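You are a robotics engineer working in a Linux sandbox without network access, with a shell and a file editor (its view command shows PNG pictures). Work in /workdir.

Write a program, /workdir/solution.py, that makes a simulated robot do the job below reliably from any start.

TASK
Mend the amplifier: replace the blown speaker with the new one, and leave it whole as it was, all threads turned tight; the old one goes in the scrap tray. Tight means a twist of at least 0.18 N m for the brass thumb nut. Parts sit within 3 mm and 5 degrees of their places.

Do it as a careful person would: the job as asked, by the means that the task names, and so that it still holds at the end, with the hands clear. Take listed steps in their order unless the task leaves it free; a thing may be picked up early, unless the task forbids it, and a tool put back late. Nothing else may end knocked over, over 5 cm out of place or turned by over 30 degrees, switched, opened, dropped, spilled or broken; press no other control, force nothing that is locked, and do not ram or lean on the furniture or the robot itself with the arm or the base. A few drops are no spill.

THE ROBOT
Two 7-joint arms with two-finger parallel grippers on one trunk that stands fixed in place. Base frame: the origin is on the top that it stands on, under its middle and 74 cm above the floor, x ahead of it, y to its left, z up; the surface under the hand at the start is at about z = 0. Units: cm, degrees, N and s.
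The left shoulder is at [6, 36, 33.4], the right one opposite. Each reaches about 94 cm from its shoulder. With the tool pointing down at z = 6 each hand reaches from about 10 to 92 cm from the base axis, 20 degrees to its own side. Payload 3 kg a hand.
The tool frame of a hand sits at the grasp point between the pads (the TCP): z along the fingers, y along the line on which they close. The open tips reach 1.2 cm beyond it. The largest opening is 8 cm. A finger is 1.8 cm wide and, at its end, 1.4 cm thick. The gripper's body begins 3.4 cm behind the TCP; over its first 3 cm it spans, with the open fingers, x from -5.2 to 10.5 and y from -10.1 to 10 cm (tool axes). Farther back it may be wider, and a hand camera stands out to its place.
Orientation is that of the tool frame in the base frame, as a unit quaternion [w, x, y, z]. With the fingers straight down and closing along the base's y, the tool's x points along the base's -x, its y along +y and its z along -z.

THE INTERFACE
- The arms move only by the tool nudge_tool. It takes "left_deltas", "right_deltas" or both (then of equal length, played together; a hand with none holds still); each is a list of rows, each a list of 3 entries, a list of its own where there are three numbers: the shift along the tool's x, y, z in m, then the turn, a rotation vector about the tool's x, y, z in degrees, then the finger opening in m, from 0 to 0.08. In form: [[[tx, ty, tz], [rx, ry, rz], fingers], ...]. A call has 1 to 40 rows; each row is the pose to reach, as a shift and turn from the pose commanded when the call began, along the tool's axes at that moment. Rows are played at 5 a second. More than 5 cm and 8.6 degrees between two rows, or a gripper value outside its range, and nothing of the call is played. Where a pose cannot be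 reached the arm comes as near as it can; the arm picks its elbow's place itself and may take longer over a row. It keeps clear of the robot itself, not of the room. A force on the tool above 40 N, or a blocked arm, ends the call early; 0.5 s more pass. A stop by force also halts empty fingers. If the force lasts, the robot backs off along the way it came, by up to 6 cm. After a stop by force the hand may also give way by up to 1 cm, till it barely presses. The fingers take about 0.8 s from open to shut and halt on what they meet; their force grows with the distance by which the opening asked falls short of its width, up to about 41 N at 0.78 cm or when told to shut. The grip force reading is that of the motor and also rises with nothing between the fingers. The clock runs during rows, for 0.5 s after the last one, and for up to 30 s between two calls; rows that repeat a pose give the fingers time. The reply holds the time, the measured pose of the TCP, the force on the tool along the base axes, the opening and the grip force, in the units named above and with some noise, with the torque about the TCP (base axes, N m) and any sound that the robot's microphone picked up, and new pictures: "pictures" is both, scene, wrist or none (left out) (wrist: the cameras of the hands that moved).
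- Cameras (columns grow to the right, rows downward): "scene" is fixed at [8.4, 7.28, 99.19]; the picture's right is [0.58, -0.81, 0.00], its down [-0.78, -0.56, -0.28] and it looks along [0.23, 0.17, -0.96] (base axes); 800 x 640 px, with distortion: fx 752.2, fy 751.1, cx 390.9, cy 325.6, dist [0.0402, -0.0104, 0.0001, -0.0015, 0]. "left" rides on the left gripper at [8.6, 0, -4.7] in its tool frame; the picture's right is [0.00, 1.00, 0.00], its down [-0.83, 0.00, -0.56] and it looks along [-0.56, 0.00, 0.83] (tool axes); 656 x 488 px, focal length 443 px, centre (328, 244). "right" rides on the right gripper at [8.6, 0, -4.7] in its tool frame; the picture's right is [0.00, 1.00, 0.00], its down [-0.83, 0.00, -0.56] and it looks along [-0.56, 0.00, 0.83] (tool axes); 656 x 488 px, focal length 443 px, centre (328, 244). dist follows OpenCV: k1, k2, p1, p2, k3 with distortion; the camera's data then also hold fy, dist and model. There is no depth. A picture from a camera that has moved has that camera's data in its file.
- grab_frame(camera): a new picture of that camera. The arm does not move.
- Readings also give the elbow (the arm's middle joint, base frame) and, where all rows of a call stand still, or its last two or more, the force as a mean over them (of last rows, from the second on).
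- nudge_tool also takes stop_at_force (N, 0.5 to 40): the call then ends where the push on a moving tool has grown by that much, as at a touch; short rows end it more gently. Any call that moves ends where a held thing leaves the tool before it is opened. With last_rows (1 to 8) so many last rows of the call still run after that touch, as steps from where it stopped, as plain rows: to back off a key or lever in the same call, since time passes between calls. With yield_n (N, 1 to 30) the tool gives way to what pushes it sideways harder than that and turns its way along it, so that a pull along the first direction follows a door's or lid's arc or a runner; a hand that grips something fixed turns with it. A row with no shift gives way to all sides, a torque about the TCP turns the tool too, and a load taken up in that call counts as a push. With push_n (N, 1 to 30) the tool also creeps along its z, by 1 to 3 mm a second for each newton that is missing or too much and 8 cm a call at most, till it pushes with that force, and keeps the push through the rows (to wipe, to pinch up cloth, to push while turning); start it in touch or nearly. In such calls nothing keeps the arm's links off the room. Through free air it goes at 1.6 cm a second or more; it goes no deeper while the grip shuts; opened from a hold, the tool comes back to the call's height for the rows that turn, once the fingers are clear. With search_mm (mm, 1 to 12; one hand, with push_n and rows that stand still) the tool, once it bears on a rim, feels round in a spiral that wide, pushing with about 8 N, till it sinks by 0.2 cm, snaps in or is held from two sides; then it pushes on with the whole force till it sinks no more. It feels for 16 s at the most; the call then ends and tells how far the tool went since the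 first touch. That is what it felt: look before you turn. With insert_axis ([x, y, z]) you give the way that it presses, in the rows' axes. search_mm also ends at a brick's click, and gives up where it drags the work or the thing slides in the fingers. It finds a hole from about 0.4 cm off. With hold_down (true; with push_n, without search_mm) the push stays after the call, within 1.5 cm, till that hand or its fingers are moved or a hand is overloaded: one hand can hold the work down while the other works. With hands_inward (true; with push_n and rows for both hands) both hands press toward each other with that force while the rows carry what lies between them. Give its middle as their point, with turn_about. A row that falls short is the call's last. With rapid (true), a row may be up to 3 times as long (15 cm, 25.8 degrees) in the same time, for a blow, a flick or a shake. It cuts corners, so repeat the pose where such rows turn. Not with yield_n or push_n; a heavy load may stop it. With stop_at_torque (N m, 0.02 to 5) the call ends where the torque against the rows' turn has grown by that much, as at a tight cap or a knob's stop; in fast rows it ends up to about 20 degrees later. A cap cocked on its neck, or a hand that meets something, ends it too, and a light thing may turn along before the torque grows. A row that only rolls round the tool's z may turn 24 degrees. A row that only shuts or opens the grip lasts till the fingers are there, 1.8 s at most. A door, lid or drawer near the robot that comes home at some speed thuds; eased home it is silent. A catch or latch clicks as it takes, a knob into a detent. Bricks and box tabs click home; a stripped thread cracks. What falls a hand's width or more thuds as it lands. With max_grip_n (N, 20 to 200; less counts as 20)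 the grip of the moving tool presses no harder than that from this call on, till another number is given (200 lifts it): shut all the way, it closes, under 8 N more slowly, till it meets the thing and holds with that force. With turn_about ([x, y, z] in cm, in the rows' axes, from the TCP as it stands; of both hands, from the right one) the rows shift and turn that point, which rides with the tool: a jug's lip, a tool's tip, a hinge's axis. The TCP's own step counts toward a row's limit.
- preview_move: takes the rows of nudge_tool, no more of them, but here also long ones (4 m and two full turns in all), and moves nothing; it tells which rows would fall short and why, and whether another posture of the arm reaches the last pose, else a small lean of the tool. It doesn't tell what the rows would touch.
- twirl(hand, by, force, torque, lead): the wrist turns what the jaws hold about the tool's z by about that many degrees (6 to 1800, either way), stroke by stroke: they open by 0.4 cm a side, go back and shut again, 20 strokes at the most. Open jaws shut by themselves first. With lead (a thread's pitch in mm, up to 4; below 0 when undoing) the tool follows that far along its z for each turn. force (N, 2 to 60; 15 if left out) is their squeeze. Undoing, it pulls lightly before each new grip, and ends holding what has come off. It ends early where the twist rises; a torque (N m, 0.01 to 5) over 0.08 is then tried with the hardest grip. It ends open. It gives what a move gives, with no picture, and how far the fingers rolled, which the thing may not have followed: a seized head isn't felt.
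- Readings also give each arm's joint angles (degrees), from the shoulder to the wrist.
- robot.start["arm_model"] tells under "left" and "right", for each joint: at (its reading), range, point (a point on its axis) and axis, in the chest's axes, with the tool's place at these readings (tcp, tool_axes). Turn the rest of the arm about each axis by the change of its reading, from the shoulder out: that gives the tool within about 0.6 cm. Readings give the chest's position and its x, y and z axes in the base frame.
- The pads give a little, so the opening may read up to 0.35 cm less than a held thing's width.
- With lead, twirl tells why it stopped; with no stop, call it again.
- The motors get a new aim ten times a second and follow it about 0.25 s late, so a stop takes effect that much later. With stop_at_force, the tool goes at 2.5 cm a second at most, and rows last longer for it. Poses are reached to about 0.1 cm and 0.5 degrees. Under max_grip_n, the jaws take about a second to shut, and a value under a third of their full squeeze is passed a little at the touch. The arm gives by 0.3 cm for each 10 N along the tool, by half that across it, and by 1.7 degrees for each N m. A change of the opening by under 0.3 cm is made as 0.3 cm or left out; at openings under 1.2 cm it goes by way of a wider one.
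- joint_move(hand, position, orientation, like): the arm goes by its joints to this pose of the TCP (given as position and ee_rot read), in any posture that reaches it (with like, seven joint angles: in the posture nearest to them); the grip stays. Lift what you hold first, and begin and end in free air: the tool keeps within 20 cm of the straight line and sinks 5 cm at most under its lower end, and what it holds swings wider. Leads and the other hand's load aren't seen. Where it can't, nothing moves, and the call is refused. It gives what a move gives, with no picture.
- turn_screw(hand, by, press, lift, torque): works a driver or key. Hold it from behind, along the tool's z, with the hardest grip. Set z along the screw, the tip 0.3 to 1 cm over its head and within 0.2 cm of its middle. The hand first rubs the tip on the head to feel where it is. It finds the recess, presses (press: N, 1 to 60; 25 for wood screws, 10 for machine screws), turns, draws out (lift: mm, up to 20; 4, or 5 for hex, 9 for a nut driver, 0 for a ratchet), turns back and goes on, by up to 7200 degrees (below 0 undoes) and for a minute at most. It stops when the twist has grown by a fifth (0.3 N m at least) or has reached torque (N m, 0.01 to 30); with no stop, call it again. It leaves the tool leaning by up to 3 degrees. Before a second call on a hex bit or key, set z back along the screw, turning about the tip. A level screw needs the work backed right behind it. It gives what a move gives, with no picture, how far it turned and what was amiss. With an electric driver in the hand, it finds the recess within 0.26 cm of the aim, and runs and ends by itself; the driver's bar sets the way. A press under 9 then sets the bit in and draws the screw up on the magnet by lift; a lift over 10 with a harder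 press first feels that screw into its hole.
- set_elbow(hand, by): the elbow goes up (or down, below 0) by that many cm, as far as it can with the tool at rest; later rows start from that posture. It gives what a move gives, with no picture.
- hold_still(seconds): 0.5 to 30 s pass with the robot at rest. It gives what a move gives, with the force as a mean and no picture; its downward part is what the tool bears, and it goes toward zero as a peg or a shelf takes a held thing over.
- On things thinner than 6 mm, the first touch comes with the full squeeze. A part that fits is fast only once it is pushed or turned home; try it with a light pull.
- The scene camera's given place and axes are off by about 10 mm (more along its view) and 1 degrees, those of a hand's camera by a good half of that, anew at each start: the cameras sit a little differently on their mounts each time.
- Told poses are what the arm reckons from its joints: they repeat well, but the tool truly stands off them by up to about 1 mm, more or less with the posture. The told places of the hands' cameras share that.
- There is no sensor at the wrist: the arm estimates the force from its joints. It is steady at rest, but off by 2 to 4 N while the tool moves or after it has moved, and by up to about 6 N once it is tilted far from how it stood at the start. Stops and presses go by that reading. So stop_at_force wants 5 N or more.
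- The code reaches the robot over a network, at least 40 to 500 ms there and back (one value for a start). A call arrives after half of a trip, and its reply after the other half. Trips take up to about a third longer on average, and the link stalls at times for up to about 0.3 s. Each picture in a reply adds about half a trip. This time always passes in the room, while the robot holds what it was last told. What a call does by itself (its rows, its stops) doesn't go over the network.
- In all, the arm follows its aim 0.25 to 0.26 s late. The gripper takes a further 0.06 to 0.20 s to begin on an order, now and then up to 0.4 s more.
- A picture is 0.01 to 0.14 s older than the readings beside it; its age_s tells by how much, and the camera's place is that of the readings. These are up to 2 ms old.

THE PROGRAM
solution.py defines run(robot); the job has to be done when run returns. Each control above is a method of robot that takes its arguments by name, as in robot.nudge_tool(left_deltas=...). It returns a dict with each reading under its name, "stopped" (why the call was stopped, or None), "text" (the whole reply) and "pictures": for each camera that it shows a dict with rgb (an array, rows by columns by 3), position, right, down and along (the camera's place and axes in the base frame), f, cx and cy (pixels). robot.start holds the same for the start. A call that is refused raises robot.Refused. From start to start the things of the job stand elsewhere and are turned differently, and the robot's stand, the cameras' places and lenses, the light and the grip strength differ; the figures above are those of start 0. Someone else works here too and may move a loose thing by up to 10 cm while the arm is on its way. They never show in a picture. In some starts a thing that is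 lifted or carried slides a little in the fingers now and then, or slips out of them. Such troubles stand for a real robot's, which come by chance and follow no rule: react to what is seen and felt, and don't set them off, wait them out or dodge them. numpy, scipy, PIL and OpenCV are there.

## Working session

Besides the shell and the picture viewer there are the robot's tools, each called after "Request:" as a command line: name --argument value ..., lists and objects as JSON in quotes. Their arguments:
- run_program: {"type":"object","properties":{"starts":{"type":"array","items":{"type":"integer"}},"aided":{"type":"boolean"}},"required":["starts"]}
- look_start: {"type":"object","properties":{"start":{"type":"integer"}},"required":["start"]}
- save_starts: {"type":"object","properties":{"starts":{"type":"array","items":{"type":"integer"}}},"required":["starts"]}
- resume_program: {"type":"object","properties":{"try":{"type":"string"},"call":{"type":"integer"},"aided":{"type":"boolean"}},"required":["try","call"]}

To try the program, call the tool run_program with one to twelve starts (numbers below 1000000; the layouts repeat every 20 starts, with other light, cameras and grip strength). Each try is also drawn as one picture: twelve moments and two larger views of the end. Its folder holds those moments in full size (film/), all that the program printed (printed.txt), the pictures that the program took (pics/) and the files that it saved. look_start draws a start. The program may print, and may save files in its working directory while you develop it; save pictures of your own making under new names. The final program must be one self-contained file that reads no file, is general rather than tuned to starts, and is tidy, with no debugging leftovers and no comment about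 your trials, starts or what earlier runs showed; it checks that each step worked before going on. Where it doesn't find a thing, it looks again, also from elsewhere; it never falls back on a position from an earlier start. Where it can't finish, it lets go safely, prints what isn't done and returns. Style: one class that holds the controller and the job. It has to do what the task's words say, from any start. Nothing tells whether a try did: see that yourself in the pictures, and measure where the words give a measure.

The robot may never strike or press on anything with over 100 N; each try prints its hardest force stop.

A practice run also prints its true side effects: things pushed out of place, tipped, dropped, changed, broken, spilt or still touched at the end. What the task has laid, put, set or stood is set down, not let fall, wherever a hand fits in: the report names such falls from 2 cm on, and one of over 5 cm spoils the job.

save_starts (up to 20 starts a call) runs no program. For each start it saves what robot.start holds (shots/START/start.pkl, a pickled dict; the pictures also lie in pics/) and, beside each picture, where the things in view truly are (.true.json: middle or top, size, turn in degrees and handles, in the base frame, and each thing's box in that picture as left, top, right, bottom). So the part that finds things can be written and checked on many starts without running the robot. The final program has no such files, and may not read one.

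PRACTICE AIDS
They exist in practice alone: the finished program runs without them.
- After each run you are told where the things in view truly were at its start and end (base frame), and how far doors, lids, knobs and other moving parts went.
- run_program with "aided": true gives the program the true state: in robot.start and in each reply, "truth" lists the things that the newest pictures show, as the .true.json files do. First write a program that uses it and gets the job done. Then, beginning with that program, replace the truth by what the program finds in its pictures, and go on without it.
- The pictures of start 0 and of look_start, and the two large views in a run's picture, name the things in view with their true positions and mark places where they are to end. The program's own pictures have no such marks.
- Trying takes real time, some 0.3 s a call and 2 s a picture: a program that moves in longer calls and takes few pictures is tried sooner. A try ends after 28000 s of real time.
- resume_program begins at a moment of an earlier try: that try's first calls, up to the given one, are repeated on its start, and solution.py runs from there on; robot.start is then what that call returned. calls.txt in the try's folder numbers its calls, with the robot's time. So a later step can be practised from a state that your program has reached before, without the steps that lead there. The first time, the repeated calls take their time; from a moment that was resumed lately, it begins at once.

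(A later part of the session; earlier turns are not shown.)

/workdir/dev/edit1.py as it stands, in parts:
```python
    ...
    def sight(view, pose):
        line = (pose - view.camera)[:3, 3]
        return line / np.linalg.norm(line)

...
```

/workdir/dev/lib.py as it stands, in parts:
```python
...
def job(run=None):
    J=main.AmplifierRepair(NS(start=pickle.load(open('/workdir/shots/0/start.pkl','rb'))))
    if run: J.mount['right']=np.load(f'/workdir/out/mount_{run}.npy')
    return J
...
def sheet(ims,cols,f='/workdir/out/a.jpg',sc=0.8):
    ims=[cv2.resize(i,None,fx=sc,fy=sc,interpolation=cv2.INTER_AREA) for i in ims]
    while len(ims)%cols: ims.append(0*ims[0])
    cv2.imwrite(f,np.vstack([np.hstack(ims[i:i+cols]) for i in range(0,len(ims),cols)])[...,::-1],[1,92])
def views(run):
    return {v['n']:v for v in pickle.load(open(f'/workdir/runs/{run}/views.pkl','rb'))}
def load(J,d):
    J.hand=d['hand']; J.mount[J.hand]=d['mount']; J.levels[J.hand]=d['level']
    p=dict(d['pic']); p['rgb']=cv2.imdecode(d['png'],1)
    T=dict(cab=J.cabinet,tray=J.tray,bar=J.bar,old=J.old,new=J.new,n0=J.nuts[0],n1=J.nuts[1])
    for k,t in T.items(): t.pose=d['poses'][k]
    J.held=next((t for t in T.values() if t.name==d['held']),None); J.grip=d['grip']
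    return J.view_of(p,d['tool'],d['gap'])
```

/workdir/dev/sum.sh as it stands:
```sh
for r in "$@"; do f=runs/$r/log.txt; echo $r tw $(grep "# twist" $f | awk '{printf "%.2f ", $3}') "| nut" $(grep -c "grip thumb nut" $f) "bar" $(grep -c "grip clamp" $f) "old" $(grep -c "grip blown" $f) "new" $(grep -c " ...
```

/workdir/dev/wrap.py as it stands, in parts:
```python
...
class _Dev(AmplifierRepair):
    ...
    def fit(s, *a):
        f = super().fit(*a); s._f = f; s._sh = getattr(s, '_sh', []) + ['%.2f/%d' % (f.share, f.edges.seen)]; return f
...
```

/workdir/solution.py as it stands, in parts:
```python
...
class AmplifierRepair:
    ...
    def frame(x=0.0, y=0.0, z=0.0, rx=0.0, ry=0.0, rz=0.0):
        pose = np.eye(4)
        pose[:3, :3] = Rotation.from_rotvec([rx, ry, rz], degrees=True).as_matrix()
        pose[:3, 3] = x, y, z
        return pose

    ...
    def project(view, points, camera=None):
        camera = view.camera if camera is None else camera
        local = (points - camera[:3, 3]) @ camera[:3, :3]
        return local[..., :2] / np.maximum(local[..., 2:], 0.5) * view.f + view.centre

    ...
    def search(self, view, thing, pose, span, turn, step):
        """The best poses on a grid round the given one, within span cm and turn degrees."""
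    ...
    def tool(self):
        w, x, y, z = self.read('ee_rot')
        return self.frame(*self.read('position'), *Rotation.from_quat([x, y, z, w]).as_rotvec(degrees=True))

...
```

View /workdir/runs/028_start5/film.png

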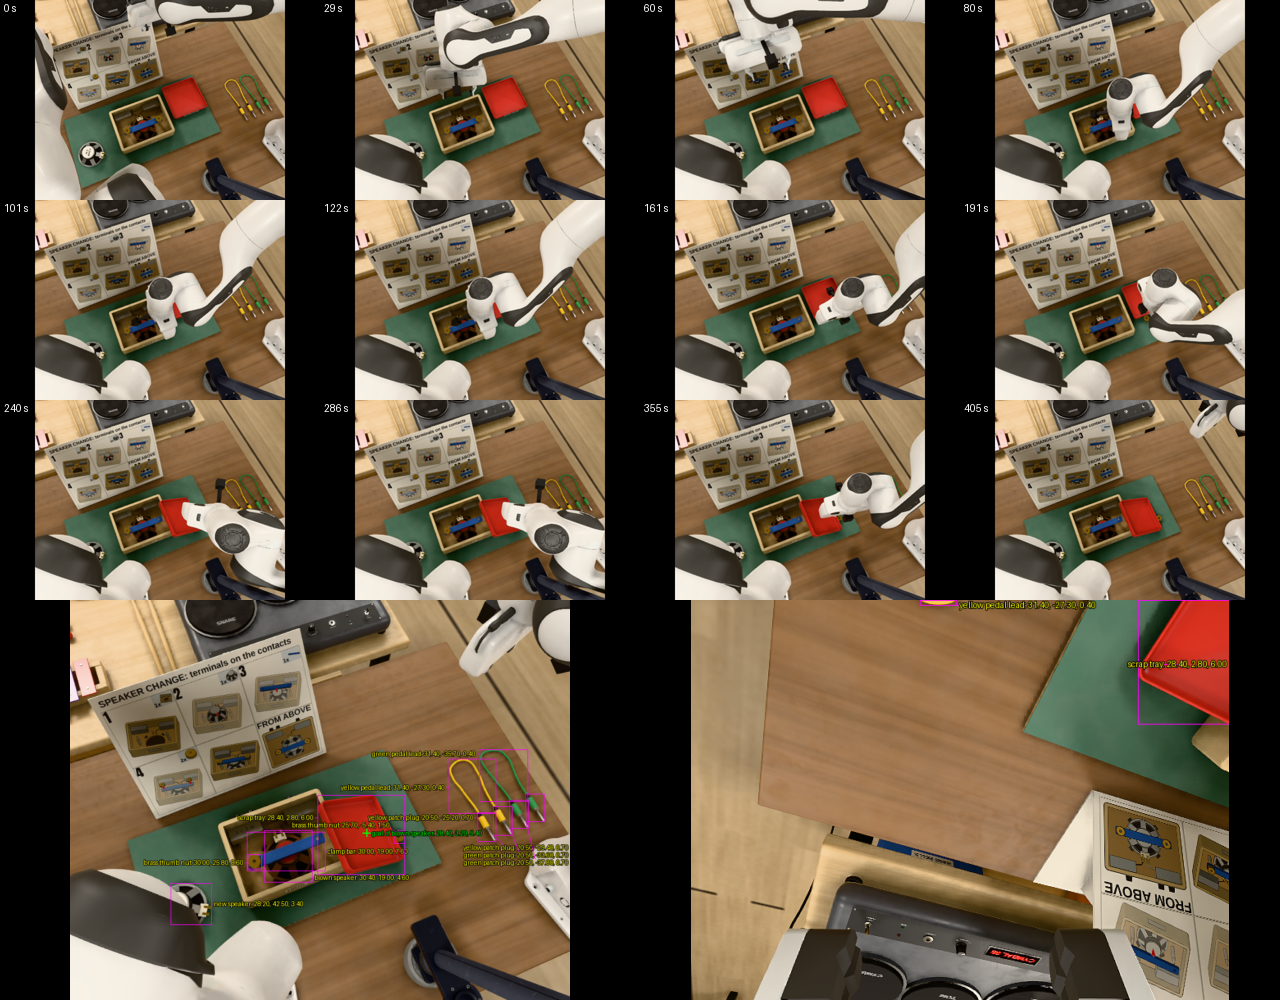

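```bash
cd /workdir; cat dev/log.py; python dev/log.py 028_start5 84 112 c | cut -c1-220
```

```text
import sys,re
run,a,b=sys.argv[1],int(sys.argv[2]),int(sys.argv[3]); mode=sys.argv[4] if len(sys.argv)>4 else ''
n=0
for l in open(f'/workdir/runs/{run}/log.txt'):
    l=l.rstrip()
    if not l.startswith(' '): n=int(l.split()[0])
    if not a<=n<=b: continue
    if l.startswith(' '):
        if 'truth' in l and 't' not in mode: continue
        print(l[:330]); continue
    if 'c' in mode: continue
    l=re.sub(r"\|? ?(left|right) joints allow[^|]*",'',l); l=re.sub(r"\|? ?[Pp]ictures?:? [^|]*",'',l)
    l=l.replace('nudge ','').replace('{} ','').replace("'stop_at_",'').replace("{'pictures': 'wrist'}",'PIC').replace(', ',',').replace('the commanded pose is now the measured one','').replace('the force on the tool changed by as much as you asked to stop at','force')
    if 'j' not in mode: l=re.sub(r" j=\S+ el=\S+",'',l)
    print(l[:260])
   # STEP put_aside 84
   # spot thumb nut True [27.62 -0.25  0.97][-0. -0.  0.] ['0.98/64']
   # spot thumb nut True [27.66 -0.35  0.99][-0.2 -0.1 -0. ] ['1.00/64']
   # grip thumb nut [ 0.02 -0.    1.65][ 0.  -0.2 89.7] ['0.52/58', '0.53/57', '0.54/59', '0.31/51', '0.37/59', '0.20/54', '0.13/62']
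   # TROUBLE LookupError('the thumb nut slipped out of the fingers')
   # STEP put_aside 98
   # spot thumb nut True [25.74 -5.4   0.9 ][-0.   0.2 89.6] ['0.95/64']
   # spot thumb nut True [25.77 -5.35  0.98][-0.2 -0.2 89.6] ['1.00/64']
   # TROUBLE LookupError('the fingers missed the thumb nut')
   # STEP put_aside 109
   # spot thumb nut True [25.71 -5.39  0.94][-0.   0.  89.6] ['0.83/64']
```

```bash
cd /workdir; python dev/log.py 028_start5 84 100 | cut -c1-220; cat dev/lib.py
```

```text
84 t=184.5 r n=3 p=[29.01,-0.13,12.52] F=[-0.3,-1.8,-1.1] M=[0.08,-0.25,0.32] gap=3.59 g=0.1
   # STEP put_aside 84
85 t=186.1 r n=5 p=[24.43,-0.24,26.16] F=[-4.2,-0.8,-1.0] M=[-0.06,-0.63,0.12] gap=3.59 g=0.0
86 t=186.9 r n=1 PIC p=[24.43,-0.21,26.14] F=[-4.4,-0.7,-0.6] M=[-0.04,-0.7,0.15] gap=3.59 g=0.1
   # spot thumb nut True [27.62 -0.25  0.97][-0. -0.  0.] ['0.98/64']
87 t=191.1 r n=16 p=[27.69,-0.27,12.21] F=[-0.8,-1.2,-0.4] M=[-0.16,-0.31,0.44] gap=3.59 g=0.0
88 t=193.6 r n=10 {force': 12} p=[27.61,-0.22,8.36] F=[-1.3,-0.3,-0.2] M=[-0.24,-0.25,0.3] gap=3.59 g=0.1
89 t=194.4 r n=1 PIC p=[27.6,-0.23,8.36] F=[-1.2,-0.2,-0.3] M=[-0.25,-0.25,0.31] gap=3.59 g=0.0
   # spot thumb nut True [27.66 -0.35  0.99][-0.2 -0.1 -0. ] ['1.00/64']
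90 t=198.3 r n=15 {force': 8} p=[27.65,-0.34,2.55] F=[-0.6,-2.7,0.2] M=[0.1,-0.29,0.21] gap=3.59 g=0.0 stopped in row 15 (right hand): the force on the tool changed by as much as was asked; the commanded pose now lies on
91 t=199.1 r n=1 {force': 8} p=[27.66,-0.33,2.53] F=[-1.0,-3.7,2.9] M=[0.05,-0.36,0.31] gap=3.59 g=0.1
92 t=204.7 r n=1 p=[27.66,-0.33,2.54] F=[-1.3,-2.6,4.2] M=[-0.11,-0.22,0.02] gap=2.67 g=33.6
93 t=206.6 r n=7 {force': 14} p=[27.59,-0.32,5.15] F=[-1.6,-1.5,-2.7] M=[0.04,-0.28,0.19] gap=2.67 g=33.9
94 t=207.8 r n=3 p=[27.58,-0.34,12.44] F=[-1.3,-0.5,-3.8] M=[-0.15,-0.09,0.22] gap=2.67 g=33.7
95 t=210.7 r n=12 p=[25.98,-3.96,12.55] F=[-2.4,-0.9,-2.6] M=[-0.21,-0.22,0.26] gap=2.67 g=34.0
96 t=214.7 r n=17 {force': 12} p=[25.88,-3.93,6.08] F=[-2.0,-2.7,1.9] M=[0.24,-0.55,0.45] gap=2.78 g=34.3
97 t=215.4 r n=1 PIC p=[25.89,-3.92,6.08] F=[-2.1,-3.2,1.4] M=[0.2,-0.54,0.45] gap=2.78 g=34.5
   # grip thumb nut [ 0.02 -0.    1.65][ 0.  -0.2 89.7] ['0.52/58', '0.53/57', '0.54/59', '0.31/51', '0.37/59', '0.20/54', '0.13/62']
98 t=217.7 r n=7 {force': 7} p=[25.94,-3.86,3.5] F=[-0.2,-1.1,0.1] M=[-0.08,-0.14,0.33] gap=1.49 g=0.0
   # TROUBLE LookupError('the thumb nut slipped out of the fingers')
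   # STEP put_aside 98
99 t=219.7 r n=3 p=[25.95,-3.9,12.24] F=[-1.7,-1.9,-0.1] M=[0.1,-0.44,0.23] gap=1.49 g=0.1
100 t=222.4 r n=8 p=[22.02,-1.64,26.17] F=[-1.4,-0.5,-1.3] M=[0.0,-0.4,0.15] gap=1.49 g=0.0
import sys, pickle, time; sys.path.insert(0,'/workdir')
import numpy as np, cv2
from types import SimpleNamespace as NS
from scipy.spatial.transform import Rotation as Rot
import main
np.set_printoptions(precision=2,suppress=True,linewidth=200)
def job(run=None):
    J=main.AmplifierRepair(NS(start=pickle.load(open('/workdir/shots/0/start.pkl','rb'))))
    if run: J.mount['right']=np.load(f'/workdir/out/mount_{run}.npy')
    return J
def view(J,run,n):
    p=pickle.load(open(f'/workdir/runs/{run}/v_{n}.pkl','rb')); q=p['q']
    T=np.eye(4); T[:3,:3]=Rot.from_quat([*q[1:],q[0]]).as_matrix(); T[:3,3]=p['tcp']
    v=J.view_of(p,T,p.get('gap',8)); v.truth=p.get('truth'); return v
def show(J,T):
    e=Rot.from_matrix(T[:3,:3]).as_euler('xyz',degrees=True)
    return '%s %s'%(T[:3,3],e.round(1))
def draw(J,v,fits,thing=None,sc=1):
    im=np.clip(v.image,0,255).astype(np.uint8)
    if thing is not None: im[J.unhidden(v,thing)==0]//=2
    im=cv2.resize(im,None,fx=sc,fy=sc,interpolation=cv2.INTER_CUBIC)
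    for th,T,*o in fits:
        P,cl=J.edge_points(v,th,o[0] if o else th.outline,T)
        for u in J.project(v,J.apply(T,P[cl]))*sc-0.5:
            if abs(u).max()<1e4: cv2.circle(im,(int(u[0]*16),int(u[1]*16)),20,(255,0,255),-1,cv2.LINE_AA,4)
    return im
def sheet(ims,cols,f='/workdir/out/a.jpg',sc=0.8):
    ims=[cv2.resize(i,None,fx=sc,fy=sc,interpolation=cv2.INTER_AREA) for i in ims]
    while len(ims)%cols: ims.append(0*ims[0])
    cv2.imwrite(f,np.vstack([np.hstack(ims[i:i+cols]) for i in range(0,len(ims),cols)])[...,::-1],[1,92])
def views(run):
    return {v['n']:v for v in pickle.load(open(f'/workdir/runs/{run}/views.pkl','rb'))}
def load(J,d):
    J.hand=d['hand']; J.mount[J.hand]=d['mount']; J.levels[J.hand]=d['level']
    p=dict(d['pic']); p['rgb']=cv2.imdecode(d['png'],1)
    T=dict(cab=J.cabinet,tray=J.tray,bar=J.bar,old=J.old,new=J.new,n0=J.nuts[0],n1=J.nuts[1])
    for k,t in T.items(): t.pose=d['poses'][k]
    J.held=next((t for t in T.values() if t.name==d['held']),None); J.grip=d['grip']
    return J.view_of(p,d['tool'],d['gap'])
```

```bash
cd /workdir; python dev/log.py 028_start9 150 400 | grep -v "PIC\|# cab" | cut -c1-200 | awk 'NR<45 || (NR>125 && NR<215)'
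```

```text
150 t=357.5 r n=10 {force': 12} p=[25.87,-5.05,8.32] F=[-1.3,-1.0,0.3] M=[0.19,-0.17,-0.11] gap=3.64 g=0.1
   # spot thumb nut True [25.88 -5.06  0.96][-0.1 -0.1 -0.3] ['1.00/64']
152 t=362.1 r n=15 {force': 8} p=[25.87,-5.05,2.35] F=[-0.4,-0.4,0.3] M=[-0.04,-0.13,0.02] gap=3.64 g=0.1
153 t=363.4 r n=1 p=[25.86,-5.06,2.36] F=[-0.4,-0.4,0.3] M=[-0.06,-0.12,0.03] gap=2.52 g=35.4
154 t=365.7 r n=8 {force': 14} p=[25.85,-5.11,5.18] F=[-2.2,-1.0,-0.9] M=[0.35,-0.26,-0.12] gap=2.52 g=35.7
155 t=367.2 r n=3 p=[25.85,-5.07,12.48] F=[-1.3,0.7,-1.3] M=[-0.11,-0.26,-0.08] gap=2.52 g=35.9
156 t=369.4 r n=6 p=[30.02,12.16,12.9] F=[-0.8,-0.6,0.1] M=[0.15,-0.22,-0.01] gap=2.52 g=35.1
   # grip thumb nut [0.   0.   1.47][  0.4  -0.1 169.8] ['1.00/49', '1.00/49', '1.00/50', '1.00/49']
158 t=371.7 r n=2 p=[29.92,12.05,11.34] F=[0.7,-0.2,1.2] M=[0.09,0.18,-0.04] gap=2.52 g=35.4
159 t=373.0 r n=3 p=[29.98,12.16,10.68] F=[-1.7,0.0,0.2] M=[-0.07,-0.18,0.0] gap=2.52 g=35.3
160 t=374.7 r n=5 p=[29.88,12.16,10.0] F=[0.5,-1.8,0.8] M=[0.24,0.06,-0.01] gap=2.52 g=35.1
161 t=377.3 r n=10 p=[29.89,12.07,9.87] F=[0.5,1.1,-0.6] M=[-0.12,0.0,0.15] gap=2.52 g=35.8
162 t=378.4 r n=2 p=[29.92,12.04,10.17] F=[-0.9,1.6,-0.1] M=[-0.1,-0.06,0.02] gap=2.49 g=35.2
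163 t=381.4 r n=11 p=[29.92,12.07,10.21] F=[0.3,0.6,-0.3] M=[0.07,0.02,0.0] gap=2.49 g=35.2
164 t=382.9 r n=4 {force': 12} p=[29.92,12.06,11.68] F=[1.1,0.3,1.0] M=[-0.03,0.14,0.12] gap=2.49 g=34.8
165 t=383.8 r n=1 p=[29.94,12.06,12.49] F=[-0.4,-0.1,0.9] M=[0.15,-0.07,0.11] gap=2.49 g=34.6
166 t=385.2 r n=3 p=[29.83,12.08,12.88] F=[0.6,1.3,-2.1] M=[0.03,0.07,-0.1] gap=2.49 g=34.7
   # grip thumb nut [ 0.01 -0.01  1.48][  0.3  -0.2 169.8] ['1.00/50', '1.00/50', '1.00/50', '1.00/48']
168 t=387.3 r n=2 p=[30.13,12.06,11.22] F=[-0.7,1.0,-0.6] M=[-0.13,-0.18,0.08] gap=2.49 g=35.0
169 t=388.4 r n=2 p=[30.01,12.14,10.7] F=[-1.3,-0.7,0.8] M=[0.12,-0.2,-0.03] gap=2.49 g=34.5
170 t=390.3 r n=6 p=[30.03,12.11,9.99] F=[-1.1,-0.6,1.1] M=[0.04,-0.09,0.05] gap=2.49 g=34.7
171 t=393.0 r n=10 p=[30.0,12.13,9.93] F=[-3.2,-0.3,0.6] M=[-0.03,-0.12,0.06] gap=2.49 g=35.3
172 t=394.1 r n=2 p=[29.99,12.12,10.17] F=[-1.5,0.5,-0.7] M=[-0.05,-0.13,0.09] gap=2.49 g=35.1
173 t=397.1 r n=11 p=[30.04,12.09,10.27] F=[-0.3,-0.2,-0.7] M=[-0.07,0.15,-0.1] gap=2.49 g=34.5
174 t=398.6 r n=4 {force': 12} p=[29.96,12.05,11.72] F=[-0.1,0.5,-0.7] M=[-0.05,-0.02,0.04] gap=2.49 g=34.7
175 t=399.5 r n=1 p=[30.04,12.06,12.46] F=[-1.1,-1.0,-1.7] M=[0.14,-0.15,0.01] gap=2.49 g=35.3
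176 t=400.8 r n=3 p=[29.88,12.14,12.93] F=[1.6,-0.6,-0.1] M=[0.12,0.02,0.13] gap=2.49 g=34.6
   # grip thumb nut [ 0.   -0.    1.47][  0.2  -0.4 169.8] ['1.00/49', '1.00/49', '1.00/49', '1.00/48']
178 t=403.0 r n=2 p=[29.82,12.09,11.34] F=[-1.1,1.5,1.0] M=[-0.02,-0.21,0.03] gap=2.49 g=35.0
179 t=404.2 r n=3 p=[29.83,12.15,10.6] F=[0.1,0.2,2.4] M=[0.09,0.01,0.12] gap=2.49 g=35.0
180 t=405.9 r n=5 p=[29.83,12.17,10.42] F=[-1.5,-2.9,12.3] M=[-0.1,0.02,0.06] gap=2.49 g=34.6
181 t=407.4 r n=4 {force': 12} p=[29.85,12.14,11.45] F=[0.0,0.8,1.1] M=[-0.26,-0.13,0.02] gap=2.49 g=34.7
182 t=408.3 r n=1 p=[29.81,12.15,12.47] F=[0.9,0.4,-1.1] M=[-0.12,0.02,0.01] gap=2.49 g=34.9
183 t=409.1 r n=1 p=[29.98,12.11,12.93] F=[-0.2,0.3,-1.2] M=[-0.11,0.07,0.08] gap=2.49 g=34.9
   # grip thumb nut [ 0.   -0.    1.47][  0.2  -0.4 169.9] ['1.00/49', '1.00/50', '1.00/50', '1.00/48']
185 t=411.4 r n=2 p=[29.87,11.92,11.32] F=[0.4,-0.6,2.1] M=[0.06,-0.04,-0.07] gap=2.49 g=35.2
186 t=412.7 r n=3 p=[29.96,12.03,10.72] F=[0.7,-1.5,1.1] M=[0.31,-0.01,-0.04] gap=2.49 g=34.4
187 t=414.5 r n=6 p=[29.9,12.07,9.95] F=[1.6,0.9,0.7] M=[0.09,-0.14,0.02] gap=2.49 g=35.1
188 t=417.2 r n=10 p=[29.93,12.03,9.83] F=[-0.2,2.3,1.9] M=[0.0,-0.18,-0.02] gap=2.49 g=35.0
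189 t=418.3 r n=2 p=[29.92,12.05,10.1] F=[0.9,3.1,0.0] M=[0.0,-0.33,0.03] gap=2.49 g=34.6
190 t=421.2 r n=11 p=[29.97,12.05,10.14] F=[2.0,1.6,-2.1] M=[0.16,0.0,-0.08] gap=2.49 g=34.3
191 t=422.6 r n=4 {force': 12} p=[29.93,12.04,11.65] F=[0.5,1.5,0.4] M=[-0.23,-0.09,-0.05] gap=2.49 g=34.7
192 t=423.6 r n=1 p=[29.88,12.0,12.48] F=[0.9,-0.8,0.6] M=[0.06,0.06,0.03] gap=2.49 g=34.8
193 t=424.8 r n=3 p=[29.92,12.09,12.9] F=[0.0,-0.3,-1.0] M=[0.08,0.04,-0.1] gap=2.49 g=35.1
273 t=536.0 r n=16 {force': 8} p=[25.75,-5.08,2.34] F=[1.4,-1.2,0.7] M=[0.16,0.27,0.2] gap=3.53 g=0.0
274 t=537.1 r n=1 p=[25.75,-5.09,2.34] F=[1.3,-1.2,0.6] M=[0.09,0.22,0.06] gap=2.44 g=34.0
275 t=539.1 r n=7 {force': 14} p=[25.74,-5.08,5.16] F=[-0.8,0.3,-0.8] M=[-0.02,-0.09,0.06] gap=2.44 g=33.7
276 t=540.4 r n=3 p=[25.72,-5.14,12.54] F=[0.3,0.4,0.4] M=[-0.16,0.15,0.08] gap=2.44 g=33.7
277 t=543.6 r n=6 p=[30.12,12.14,12.84] F=[0.2,-0.4,-2.1] M=[0.06,0.14,-0.02] gap=2.44 g=33.4
   # grip thumb nut [-0.03  0.01  1.44][ -0.1   0.1 160.1] ['0.98/47', '0.98/47', '0.98/47', '0.98/47']
279 t=545.9 r n=2 p=[30.05,12.07,11.26] F=[-1.2,-0.7,1.7] M=[0.25,-0.23,0.07] gap=2.44 g=33.6
280 t=547.4 r n=3 p=[29.97,12.07,10.63] F=[-0.4,0.2,-2.3] M=[0.0,-0.11,-0.05] gap=2.44 g=32.9
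281 t=549.0 r n=5 p=[29.96,12.15,10.01] F=[-0.2,0.3,0.2] M=[0.0,-0.09,-0.07] gap=2.44 g=33.1
282 t=552.0 r n=10 p=[29.94,12.14,9.89] F=[0.3,0.5,0.3] M=[0.02,-0.12,-0.02] gap=2.44 g=32.9
283 t=553.1 r n=2 p=[29.95,12.13,10.22] F=[-0.2,-0.1,-0.3] M=[0.07,-0.1,-0.06] gap=2.44 g=32.8
284 t=556.0 r n=11 p=[30.0,12.15,10.21] F=[-0.2,0.4,0.4] M=[-0.01,0.18,0.01] gap=2.35 g=30.3
285 t=557.4 r n=4 {force': 12} p=[29.95,12.09,11.74] F=[-0.5,0.4,-1.1] M=[0.08,-0.14,-0.04] gap=2.35 g=30.0
286 t=558.5 r n=1 p=[29.98,12.09,12.46] F=[1.3,0.7,-2.2] M=[-0.02,0.04,-0.06] gap=2.35 g=30.4
287 t=559.7 r n=3 p=[29.98,12.09,12.93] F=[-0.2,-0.8,0.5] M=[0.25,0.16,-0.05] gap=2.35 g=29.7
   # grip thumb nut [-0.01 -0.02  1.46][ -0.1  -0.  160.1] ['1.00/46', '1.00/46', '1.00/46', '1.00/45']
289 t=562.0 r n=2 p=[30.16,12.06,11.32] F=[-0.2,0.4,0.6] M=[-0.11,-0.08,0.02] gap=2.35 g=30.0
290 t=563.2 r n=3 p=[30.07,12.01,10.61] F=[1.4,-0.1,-0.2] M=[0.09,0.1,0.12] gap=2.35 g=30.3
291 t=564.9 r n=5 p=[30.05,12.07,9.99] F=[-0.3,-0.8,0.8] M=[0.07,-0.05,0.0] gap=2.35 g=30.2
292 t=567.8 r n=10 p=[30.03,12.14,10.0] F=[0.6,1.0,-0.2] M=[-0.07,0.14,0.06] gap=2.35 g=30.5
293 t=568.9 r n=2 p=[30.05,12.12,10.18] F=[2.9,-0.4,0.6] M=[0.11,0.42,0.05] gap=2.35 g=29.9
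294 t=569.9 r n=2 p=[30.03,12.1,10.29] F=[1.4,-0.1,-0.4] M=[0.13,0.26,0.0] gap=2.35 g=30.5
295 t=572.8 r n=11 p=[30.12,12.1,10.29] F=[-2.0,0.8,-1.2] M=[0.03,-0.27,-0.02] gap=2.35 g=29.8
296 t=574.3 r n=4 {force': 12} p=[30.12,12.12,11.83] F=[-1.3,1.0,-1.4] M=[-0.15,-0.27,-0.02] gap=2.35 g=30.1
297 t=575.2 r n=1 p=[30.09,12.08,12.4] F=[1.3,0.2,-0.5] M=[0.07,0.05,-0.04] gap=2.35 g=29.9
298 t=576.5 r n=3 p=[29.94,12.15,12.94] F=[0.0,0.3,-1.2] M=[0.03,-0.1,-0.01] gap=2.35 g=30.2
   # grip thumb nut [ 0.16 -0.02  1.66][ -0.2  -0.2 160. ] ['1.00/47', '0.98/47', '1.00/48', '0.56/48']
300 t=578.8 r n=2 p=[29.74,12.08,11.46] F=[-1.8,1.2,1.7] M=[-0.15,-0.29,-0.09] gap=2.35 g=30.5
301 t=580.0 r n=3 p=[29.69,12.01,10.84] F=[-0.2,0.0,0.3] M=[-0.06,0.07,0.04] gap=2.35 g=30.2
302 t=581.7 r n=5 p=[29.7,12.15,10.72] F=[-3.1,-4.0,14.0] M=[-0.26,-0.25,0.05] gap=2.35 g=30.1
303 t=583.1 r n=4 {force': 12} p=[29.73,12.15,11.67] F=[-0.5,0.8,-0.6] M=[-0.16,-0.08,0.02] gap=2.35 g=30.0
304 t=584.2 r n=1 p=[29.73,12.15,12.41] F=[0.7,-0.1,-0.5] M=[0.06,-0.14,0.03] gap=2.35 g=30.2
305 t=585.0 r n=1 p=[29.77,12.09,13.21] F=[0.4,0.5,-0.3] M=[-0.01,0.07,0.0] gap=2.35 g=30.0
   # grip thumb nut [ 0.16 -0.    1.66][ -0.2  -0.2 160. ] ['1.00/47', '1.00/47', '1.00/48', '0.96/47']
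307 t=587.2 r n=2 p=[29.83,11.97,11.48] F=[-1.8,0.1,0.8] M=[0.01,-0.14,0.1] gap=2.35 g=29.7
308 t=588.5 r n=3 p=[29.88,11.95,10.91] F=[-0.1,-0.7,-0.3] M=[0.16,0.03,0.05] gap=2.35 g=30.2
309 t=590.4 r n=6 p=[29.85,12.03,10.73] F=[-2.8,-6.0,17.5] M=[-0.07,0.06,-0.04] gap=2.35 g=29.6
310 t=591.8 r n=4 {force': 12} p=[29.86,11.93,11.59] F=[0.3,0.6,0.4] M=[0.08,-0.17,-0.11] gap=2.35 g=30.0
311 t=592.9 r n=1 p=[29.83,11.95,12.43] F=[0.4,-1.2,-0.9] M=[0.15,-0.04,-0.1] gap=2.35 g=29.9
312 t=593.7 r n=1 p=[29.86,12.13,13.12] F=[2.1,-0.9,-0.9] M=[0.26,0.15,-0.06] gap=2.35 g=29.9
   # grip thumb nut [ 0.15 -0.02  1.65][ -0.2  -0.2 160. ] ['1.00/47', '1.00/47', '1.00/47', '0.94/47']
314 t=595.9 r n=2 p=[29.89,12.19,11.51] F=[-1.5,0.4,-0.6] M=[-0.01,-0.23,0.08] gap=2.35 g=30.2
315 t=597.2 r n=3 p=[29.83,12.27,10.82] F=[-1.0,-0.4,0.9] M=[0.01,-0.06,-0.02] gap=2.35 g=30.3
316 t=598.9 r n=5 p=[29.83,12.29,10.75] F=[-4.1,-3.9,17.7] M=[-0.04,-0.13,-0.04] gap=2.35 g=29.4
317 t=600.4 r n=4 {force': 12} p=[29.94,12.27,11.67] F=[0.0,-0.5,1.0] M=[0.1,-0.02,-0.01] gap=2.35 g=29.9
318 t=601.2 r n=1 p=[29.89,12.26,12.4] F=[-0.3,0.3,0.3] M=[0.07,-0.17,0.01] gap=2.35 g=29.9
319 t=602.3 r n=1 p=[29.87,12.09,13.11] F=[0.3,1.5,-1.5] M=[-0.09,0.09,0.1] gap=2.35 g=29.8
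   # grip thumb nut [ 0.14 -0.02  1.64][  0.1  -0.2 160. ] ['1.00/47', '1.00/47', '1.00/47', '0.94/47']
321 t=604.4 r n=2 p=[30.16,12.12,11.53] F=[-1.0,0.4,1.1] M=[-0.07,-0.09,0.08] gap=2.35 g=29.6
322 t=605.7 r n=3 p=[30.06,12.08,10.85] F=[0.8,-0.4,0.3] M=[0.05,0.05,-0.05] gap=2.35 g=29.4
323 t=607.5 r n=5 p=[30.11,12.09,10.04] F=[-0.4,0.7,0.5] M=[0.06,-0.04,0.08] gap=2.35 g=30.3
324 t=610.2 r n=10 p=[30.05,12.12,10.07] F=[-4.3,-1.8,-1.1] M=[0.21,-0.03,0.14] gap=2.35 g=29.8
325 t=611.3 r n=2 p=[30.05,12.16,10.29] F=[-3.8,0.0,-2.1] M=[0.13,0.05,0.13] gap=2.35 g=30.0
326 t=614.2 r n=11 p=[30.14,12.12,10.38] F=[-2.6,0.5,-0.8] M=[0.17,-0.12,-0.02] gap=2.35 g=30.2
327 t=615.6 r n=4 {force': 12} p=[30.11,12.14,11.82] F=[-0.8,0.1,-1.9] M=[-0.08,0.01,-0.21] gap=2.35 g=30.3
328 t=616.7 r n=1 p=[30.14,12.09,12.48] F=[0.7,-0.3,-1.4] M=[0.08,0.15,-0.05] gap=2.35 g=30.3
329 t=618.0 r n=3 p=[29.86,12.11,13.13] F=[0.0,0.4,0.6] M=[0.04,-0.05,-0.02] gap=2.35 g=30.1
   # grip thumb nut [ 0.14 -0.02  1.64][  0.1  -0.3 160. ] ['1.00/47', '1.00/47', '1.00/47', '0.89/47']
331 t=620.4 r n=2 p=[29.65,12.13,11.5] F=[0.3,-0.3,0.5] M=[0.03,-0.01,0.0] gap=2.35 g=29.9
332 t=621.7 r n=3 p=[29.66,12.13,10.83] F=[-0.1,0.9,0.8] M=[-0.1,-0.08,0.06] gap=2.35 g=30.1
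333 t=623.3 r n=5 p=[29.61,12.1,10.76] F=[-3.1,-4.1,17.1] M=[-0.13,-0.09,0.09] gap=2.35 g=29.3
334 t=624.8 r n=4 {force': 12} p=[29.53,12.08,11.57] F=[-1.5,0.5,-1.7] M=[0.06,-0.23,0.09] gap=2.35 g=30.1
335 t=625.8 r n=1 p=[29.55,12.06,12.47] F=[0.2,-0.3,-0.7] M=[0.18,0.02,-0.03] gap=2.35 g=29.8
336 t=626.8 r n=1 p=[29.85,12.1,13.11] F=[0.4,1.0,1.0] M=[0.02,-0.11,0.04] gap=2.35 g=30.0
   # grip thumb nut [ 0.14 -0.02  1.64][  0.1  -0.3 160. ] ['1.00/47', '1.00/47', '1.00/48', '0.91/47']
338 t=629.1 r n=2 p=[30.17,11.94,11.51] F=[-0.6,-0.4,-0.2] M=[0.06,-0.13,0.1] gap=2.35 g=30.4
339 t=630.5 r n=3 p=[29.92,11.9,10.82] F=[-1.0,-0.2,1.5] M=[0.12,-0.01,-0.05] gap=2.35 g=29.7
340 t=632.2 r n=5 p=[30.1,12.04,10.18] F=[-1.0,3.0,1.6] M=[0.03,-0.13,-0.02] gap=2.35 g=29.6
341 t=635.0 r n=10 p=[29.99,12.05,10.11] F=[0.1,3.7,-0.9] M=[0.11,0.11,0.05] gap=2.35 g=30.0
342 t=636.1 r n=2 p=[29.99,12.03,10.35] F=[0.6,3.5,-4.1] M=[0.14,-0.02,-0.03] gap=2.35 g=29.2
343 t=637.0 r n=1 p=[29.98,12.05,10.16] F=[-0.6,2.1,-0.5] M=[0.16,-0.02,-0.09] gap=2.35 g=29.4
344 t=640.0 r n=11 p=[30.14,11.95,10.09] F=[0.3,2.0,1.1] M=[-0.05,-0.08,-0.08] gap=3.56 g=0.0
345 t=640.9 r n=1 p=[29.96,12.06,9.97] F=[0.3,0.4,1.0] M=[0.13,0.01,-0.07] gap=3.56 g=0.1
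346 t=646.5 r n=14 {torque': 0.3} p=[30.03,12.1,9.93] F=[1.4,-1.2,4.5] M=[0.1,0.09,-0.08] gap=2.49 g=34.4
347 t=650.2 r n=14 p=[29.94,12.12,9.87] F=[0.0,-0.1,0.0] M=[0.18,0.03,-0.08] gap=3.58 g=0.1
348 t=651.0 r n=1 p=[30.08,12.06,9.97] F=[-1.3,-0.8,0.0] M=[0.18,-0.13,-0.01] gap=3.58 g=0.1
349 t=655.0 r n=14 {torque': 0.3} p=[30.06,12.09,9.94] F=[-0.4,-0.5,2.3] M=[0.04,0.03,0.0] gap=2.49 g=36.4
350 t=658.8 r n=14 p=[30.06,12.15,9.81] F=[-0.4,-0.9,-0.1] M=[0.19,-0.11,0.04] gap=3.58 g=0.0
351 t=659.6 r n=1 p=[30.03,12.12,9.84] F=[-0.6,-1.1,-0.2] M=[0.15,-0.18,0.02] gap=3.58 g=0.1
352 t=663.3 r n=14 {torque': 0.3} p=[30.08,12.06,9.94] F=[-1.4,-0.3,3.7] M=[-0.05,-0.15,0.0] gap=2.46 g=36.9
353 t=667.1 r n=14 p=[30.0,12.07,9.79] F=[0.0,-0.5,0.2] M=[0.06,-0.15,0.11] gap=3.58 g=0.1
354 t=668.0 r n=1 p=[30.0,12.06,9.76] F=[0.0,0.3,-0.1] M=[-0.01,-0.05,0.15] gap=3.58 g=0.1
355 t=671.9 r n=14 {torque': 0.3} p=[30.03,12.12,9.76] F=[0.5,1.0,0.2] M=[-0.2,-0.02,0.08] gap=2.49 g=37.3
356 t=675.6 r n=14 p=[30.04,12.15,9.79] F=[-0.1,-0.2,-1.5] M=[-0.01,-0.02,-0.08] gap=3.58 g=0.1
357 t=676.4 r n=1 p=[30.0,12.1,9.6] F=[0.3,-0.1,-1.5] M=[0.0,0.06,0.02] gap=3.58 g=0.0
358 t=680.1 r n=14 {torque': 0.3} p=[30.01,12.03,9.6] F=[1.2,-0.1,3.7] M=[0.01,-0.07,0.08] gap=2.49 g=36.9
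359 t=681.2 r n=1 p=[30.04,12.05,9.47] F=[0.3,-0.4,2.1] M=[0.07,-0.07,0.01] gap=3.58 g=0.0
360 t=682.4 r n=3 p=[29.98,12.08,13.53] F=[-1.4,-0.6,-0.7] M=[-0.03,-0.16,-0.06] gap=3.58 g=0.1
   # STEP tighten_nut 360
```

```bash
cd /workdir; cat > dev/t_up.py <<'EOF'
from lib import *
J=job(); ims=[]
for run,ns in (('028_start9',None),('028_start5',None)):
    V=views(run); k={0:0,180:0}
    for n,d in V.items():
        if n>200: break
        v=load(J,d)
        for t in d['truth'] or []:
            if t['name'].startswith('brass') and 'centre' in t and t['centre'][2]<2 and t['tilt'] in (0,180):
                c=np.array(t['centre']); dist=np.linalg.norm(c-v.camera[:3,3])
                if dist>19 or k[t['tilt']]>=3: continue
                u=J.project(v,c).astype(int)
                if not (60<u[0]<596 and 60<u[1]<428): continue
                k[t['tilt']]+=1
                im=cv2.imdecode(d['png'],1)[u[1]-60:u[1]+60,u[0]-60:u[0]+60]
                im=cv2.resize(im,(330,330),interpolation=cv2.INTER_CUBIC).copy(); cv2.putText(im,'%s %d tilt %d'%(run[4:],n,t['tilt']),(3,20),0,.6,(255,255,255),2); ims.append(im)
sheet(ims,4,sc=1)
EOF
cd dev; python t_up.py
```

```text
(no output)
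```

View /workdir/out/a.jpg

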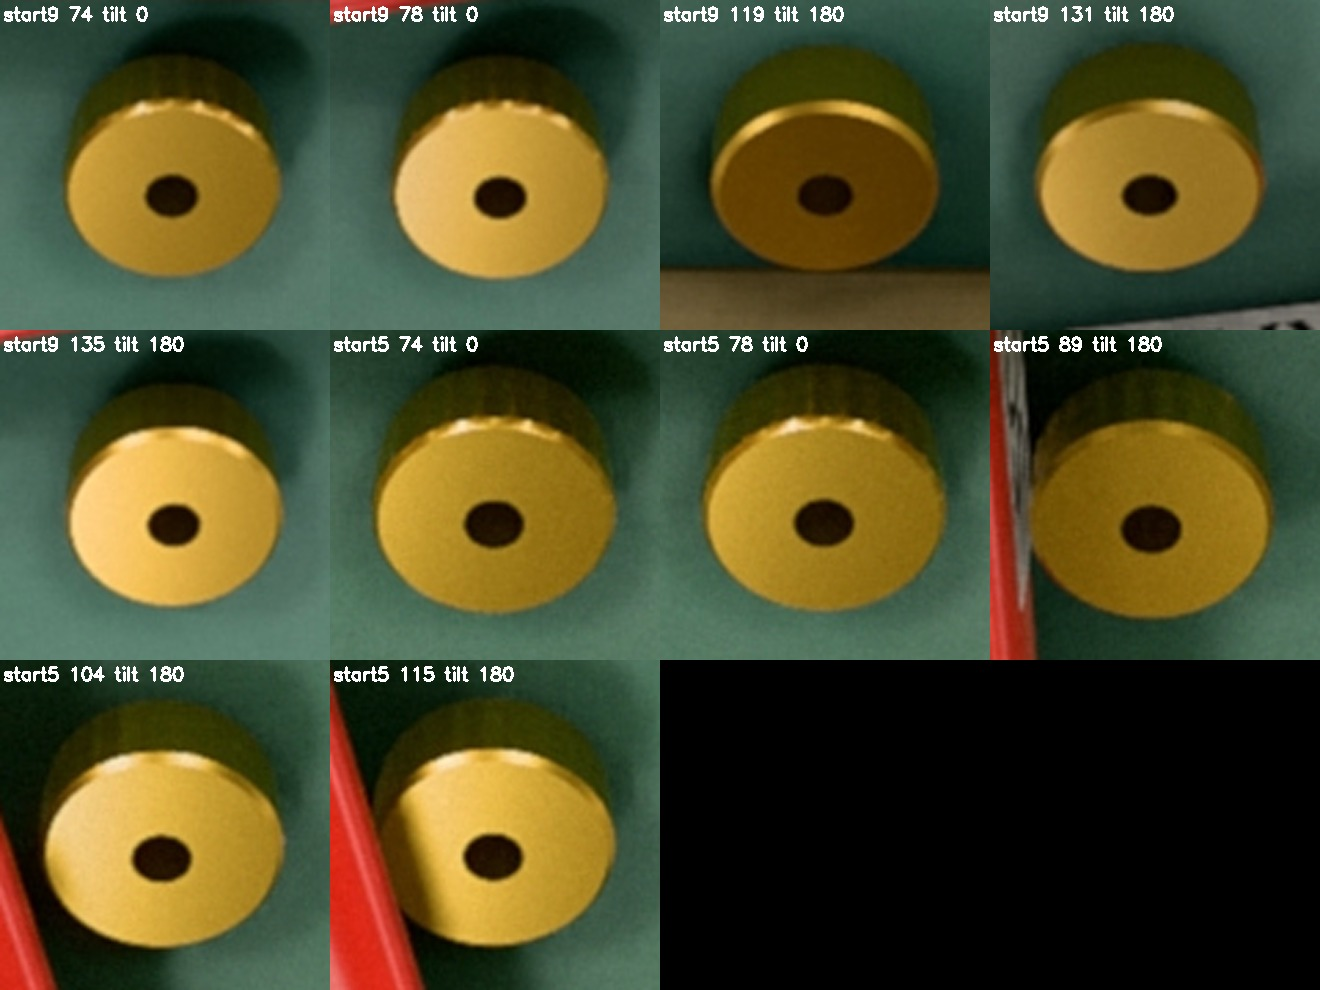

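```bash
cd /workdir; sh dev/sum.sh $(ls runs | grep "^01[679]") | cut -c1-70; python - <<'EOF'
import re,glob
for f in sorted(glob.glob('/workdir/runs/01[679]*/log.txt'))[:12]:
    L=[l for l in open(f) if not l.startswith(' ') or 'STEP' in l]
    on=False
    for i,l in enumerate(L):
        if 'STEP' in l: on='fit_nut' in l; continue
        if on and re.search(r'n=10 \{\} p=',l):
            o=[]
            for m in L[i-1:i+4]:
                if 'p=' in m:
                    p=eval(re.search(r'p=(\[.*?\])',m)[1]); F=eval(re.search(r'F=(\[.*?\])',m)[1]); o.append('%.2f/%.1f'%(p[2],F[2]))
            print(f[14:25],*o)
EOF
```

```text
016_start21 tw 0.44 0.45 0.26 | nut 4 bar 2 old 2 new 2 reach 0 spotF 
016_start22 tw 0.36 0.36 0.49 | nut 4 bar 2 old 2 new 2 reach 0 spotF 
016_start23 tw 0.40 0.00 0.36 0.43 | nut 5 bar 2 old 2 new 1 reach 0 s
016_start24 tw 0.44 0.31 0.33 | nut 4 bar 2 old 2 new 2 reach 0 spotF 
016_start25 tw 0.35 0.46 0.35 | nut 5 bar 2 old 2 new 2 reach 0 spotF 
016_start26 tw 0.41 0.45 0.44 | nut 4 bar 2 old 2 new 2 reach 0 spotF 
017_start27 tw 0.20 0.48 0.51 0.48 | nut 4 bar 2 old 2 new 2 reach 0 s
017_start28 tw 0.45 0.00 0.00 0.46 0.40 | nut 4 bar 2 old 2 new 1 reac
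017_start29 tw 0.40 0.00 0.21 0.38 0.38 | nut 4 bar 2 old 2 new 1 reac
017_start30 tw 0.00 0.00 0.19 0.32 0.29 0.41 | nut 4 bar 2 old 2 new 2
017_start31 tw 0.35 0.44 0.39 | nut 4 bar 2 old 2 new 2 reach 0 spotF 
017_start32 tw 0.44 0.00 0.00 0.27 0.50 | nut 4 bar 2 old 2 new 3 reac
017_start33 tw 0.00 0.00 0.38 0.39 0.41 | nut 4 bar 2 old 2 new 1 reac
017_start34 tw 0.00 0.00 0.00 0.20 0.36 0.00 0.00 0.35 0.16 0.49 | nut
017_start35 tw | nut 0 bar 0 old 0 new 0 reach 2 spotF 7 cabF 0
017_start36 tw 0.43 0.43 0.35 | nut 4 bar 2 old 2 new 2 reach 1 spotF 
017_start37 tw 0.40 0.35 0.55 | nut 4 bar 2 old 2 new 1 reach 0 spotF 
017_start39 tw | nut 2 bar 6 old 0 new 0 reach 27 spotF 2 cabF 0
019_start30 tw | nut 1 bar 0 old 0 new 0 reach 0 spotF 3 cabF 0
019_start32 tw 0.47 0.00 0.45 0.31 | nut 4 bar 2 old 2 new 2 reach 0 s
019_start34 tw 0.00 0.00 0.00 0.00 0.43 0.00 0.50 0.34 | nut 4 bar 2 o
019_start35 tw 0.27 0.44 0.36 | nut 4 bar 2 old 2 new 3 reach 1 spotF 
019_start38 tw | nut 0 bar 0 old 0 new 0 reach 1 spotF 8 cabF 0
019_start39 tw | nut 2 bar 1 old 2 new 12 reach 1 spotF 11 cabF 0
016_start21 11.55/0.9 8.44/0.8 8.42/0.8 4.82/0.8
016_start21 10.07/5.3 10.01/6.2 10.01/0.7 10.01/-1.5 10.01/-5.7
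016_start21 10.01/5.7 9.94/6.9 9.94/0.7 9.95/-4.5 9.95/-6.7
016_start22 11.82/-2.6 8.42/-1.0 8.42/-1.1 4.81/-1.3
016_start22 10.12/0.1 10.05/2.0 10.06/-4.7 10.06/-9.0 10.06/1.3
016_start22 10.10/1.7 10.05/0.9 10.05/-6.2 10.05/0.7 9.94/-2.0
016_start23 11.79/1.6 8.41/1.1 8.40/1.2 4.84/1.7
016_start23 9.90/3.8 9.81/4.4 9.81/-3.0 9.81/-7.4 9.81/1.3
016_start23 10.02/4.8 9.94/5.2 9.94/-1.9 9.94/-4.2 9.94/-8.6
016_start24 11.68/0.6 8.42/0.2 8.41/0.1 4.91/-0.3
016_start24 10.06/2.5 10.02/2.0 10.02/-4.1 10.02/-6.3 10.02/1.8
016_start24 10.15/2.6 10.11/3.8 10.11/-3.2 10.11/-5.5 10.11/3.8
016_start25 11.92/0.8 8.40/-0.2 8.38/-0.1 4.92/-0.6
016_start25 10.10/1.5 10.06/0.7 10.06/-2.6 10.06/-6.7 10.06/1.2
016_start25 10.14/3.7 10.09/4.6 10.09/-4.3 10.09/-7.8 10.09/1.8
016_start26 11.76/0.0 8.53/0.4 8.51/0.2 4.86/0.3
016_start26 10.23/6.6 10.15/2.7 10.15/-4.5 10.16/-7.8 10.15/-0.3
016_start26 10.13/6.7 10.09/3.1 10.10/-4.1 10.10/-6.6 10.09/2.6
017_start27 11.59/-1.6 8.36/-1.7 8.36/-2.0 4.85/-3.2
017_start27 10.04/0.7 9.99/2.0 9.99/-3.9 9.99/-6.0 9.99/1.9
017_start27 9.99/1.8 9.91/1.7 9.91/-5.6 9.91/1.7 9.83/-1.8
017_start28 11.96/-1.5 8.54/-0.7 8.53/-0.6 5.00/-0.2
017_start28 10.11/5.5 10.06/5.8 10.06/-0.2 10.06/-4.5 10.06/-6.6
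017_start28 10.19/3.4 10.14/4.3 10.14/-3.7 10.14/-7.5 10.14/3.1
017_start29 11.76/-1.1 8.44/-1.2 8.44/-1.2 4.91/-1.7
017_start29 10.14/1.2 10.05/2.8 10.05/-3.4 10.05/-7.9 10.05/1.5
017_start29 10.13/2.1 10.07/2.5 10.07/-5.0 10.07/-7.9 10.07/1.5
017_start30 11.88/-0.1 8.57/-0.7 8.57/-0.9 5.03/1.8
017_start30 10.27/6.4 10.22/4.8 10.22/-2.3 10.22/-8.1 10.22/1.4
017_start30 10.30/3.2 10.25/3.7 10.25/-2.8 10.25/-5.5 10.24/4.6
017_start31 11.67/0.0 8.49/0.2 8.49/0.1 4.83/1.3
017_start31 10.17/2.1 10.10/4.9 10.10/-1.5 10.10/-3.7 10.10/-7.8
017_start31 10.13/4.3 10.04/3.4 10.05/-4.2 10.05/-8.7 10.05/0.3
017_start32 11.64/-3.5 8.35/-3.4 8.34/-3.6 4.77/-0.9
017_start32 9.99/2.1 9.93/2.3 9.93/-4.0 9.93/-5.9 9.93/1.8
017_start32 11.51/-2.2 8.29/-0.4 8.32/-0.6 4.81/-1.0
017_start32 10.03/1.6 9.95/3.2 9.95/-4.3 9.95/-9.3 9.95/2.8
```

```bash
cd /workdir; cat > dev/t_col.py <<'EOF'
from lib import *
import glob, copy
J=job()
def recol(o,c):
    o=o.copy(); m=(o[:,8:]==main.BLUER).all(1); o[m,8:]=c; return o
nut=J.nuts[0]; base=nut.outline.copy()
rows=[]
for run in [r.split('/')[-1] for r in sorted(glob.glob('/workdir/runs/01[67]*'))][:14]:
    for n,d in views(run).items():
        v=load(J,d)
        for t in d['truth'] or []:
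            if t['name'].startswith('brass') and 'centre' in t and t['tilt']<3:
                c=np.array(t['centre'])-(0,0,0.6)
                if np.linalg.norm(c-v.camera[:3,3])>22: continue
                held=d['held']=='thumb nut' and np.linalg.norm(c-v.tool[:3,3])<2.5
                if d['held'] and not held: continue
                J.held=nut if held else None
                g=v.tool@d['grip'] if held else J.frame(*c)
                nut.outline=base; g=J.search(v,nut,g,0.5,0,0.08)[0]
                f0=J.fit(v,nut,g,0.15,main.IN_HAND)
                if f0.share<0.6: continue
                r=[held, c[2]>5,f0.share]
                for col in ((0,-1,1),(-0.3,-0.7,1)):
                    nut.outline=recol(base,col); f=J.fit(v,nut,g,0.15,main.IN_HAND)
                    s=J.sight(v,f0.pose); e=(f.pose-f0.pose)[:3,3]
                    r+=[f.share,np.linalg.norm(e-s*(e@s)),e@s]
                rows.append(r)
R=np.array(rows,float)
for name,m in (('held',R[:,0]==1),('stud',(R[:,0]==0)&(R[:,1]==1)),('board',(R[:,0]==0)&(R[:,1]==0))):
    print(name,m.sum(),'mean',R[m,2:].mean(0).round(3),'\n   min',R[m,2:].min(0),'max',R[m,2:].max(0))
EOF
cd dev; time python t_col.py; cd ..; python - <<'EOF'
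import glob,re
for f in sorted(glob.glob('/workdir/runs/02*/log.txt')):
    n=0; seen=None
    for l in open(f):
        if not l.startswith(' '): n=int(l.split()[0])
        elif 'truth' in l:
            for name,c,y,t in eval(l.split('truth')[1]):
                if name.startswith('brass') and 29<c[0]<45 and -11<c[1]<4.8 and c[2]<4 and seen!=c: print(f[14:25],n,c,t); seen=c
EOF
```

```text
held 58 mean [0.9  0.96 0.01 0.02 0.95 0.   0.01] 
   min [ 0.67  0.76  0.   -0.01  0.76  0.   -0.01] max [1.   1.   0.02 0.05 1.   0.01 0.03]
stud 70 mean [0.96 0.95 0.   0.04 0.96 0.   0.03] 
   min [0.88 0.84 0.   0.02 0.86 0.   0.01] max [1.   1.   0.01 0.09 1.   0.01 0.06]
board 144 mean [0.99 0.99 0.   0.04 0.99 0.   0.03] 
   min [ 0.68  0.62  0.   -0.04  0.62  0.   -0.03] max [1.   1.   0.02 0.12 1.   0.01 0.07]
024_start2/ 244 [29.1, 0.0, 3.7] 180
024_start21 258 [29.3, 0.2, 3.7] 0
025_start2/ 86 [32.8, 0.1, 1.9] 0
028_start2/ 92 [43.5, 3.7, 2.5] 90
real	0m27.044s
user	0m25.981s
sys	0m1.075s
```

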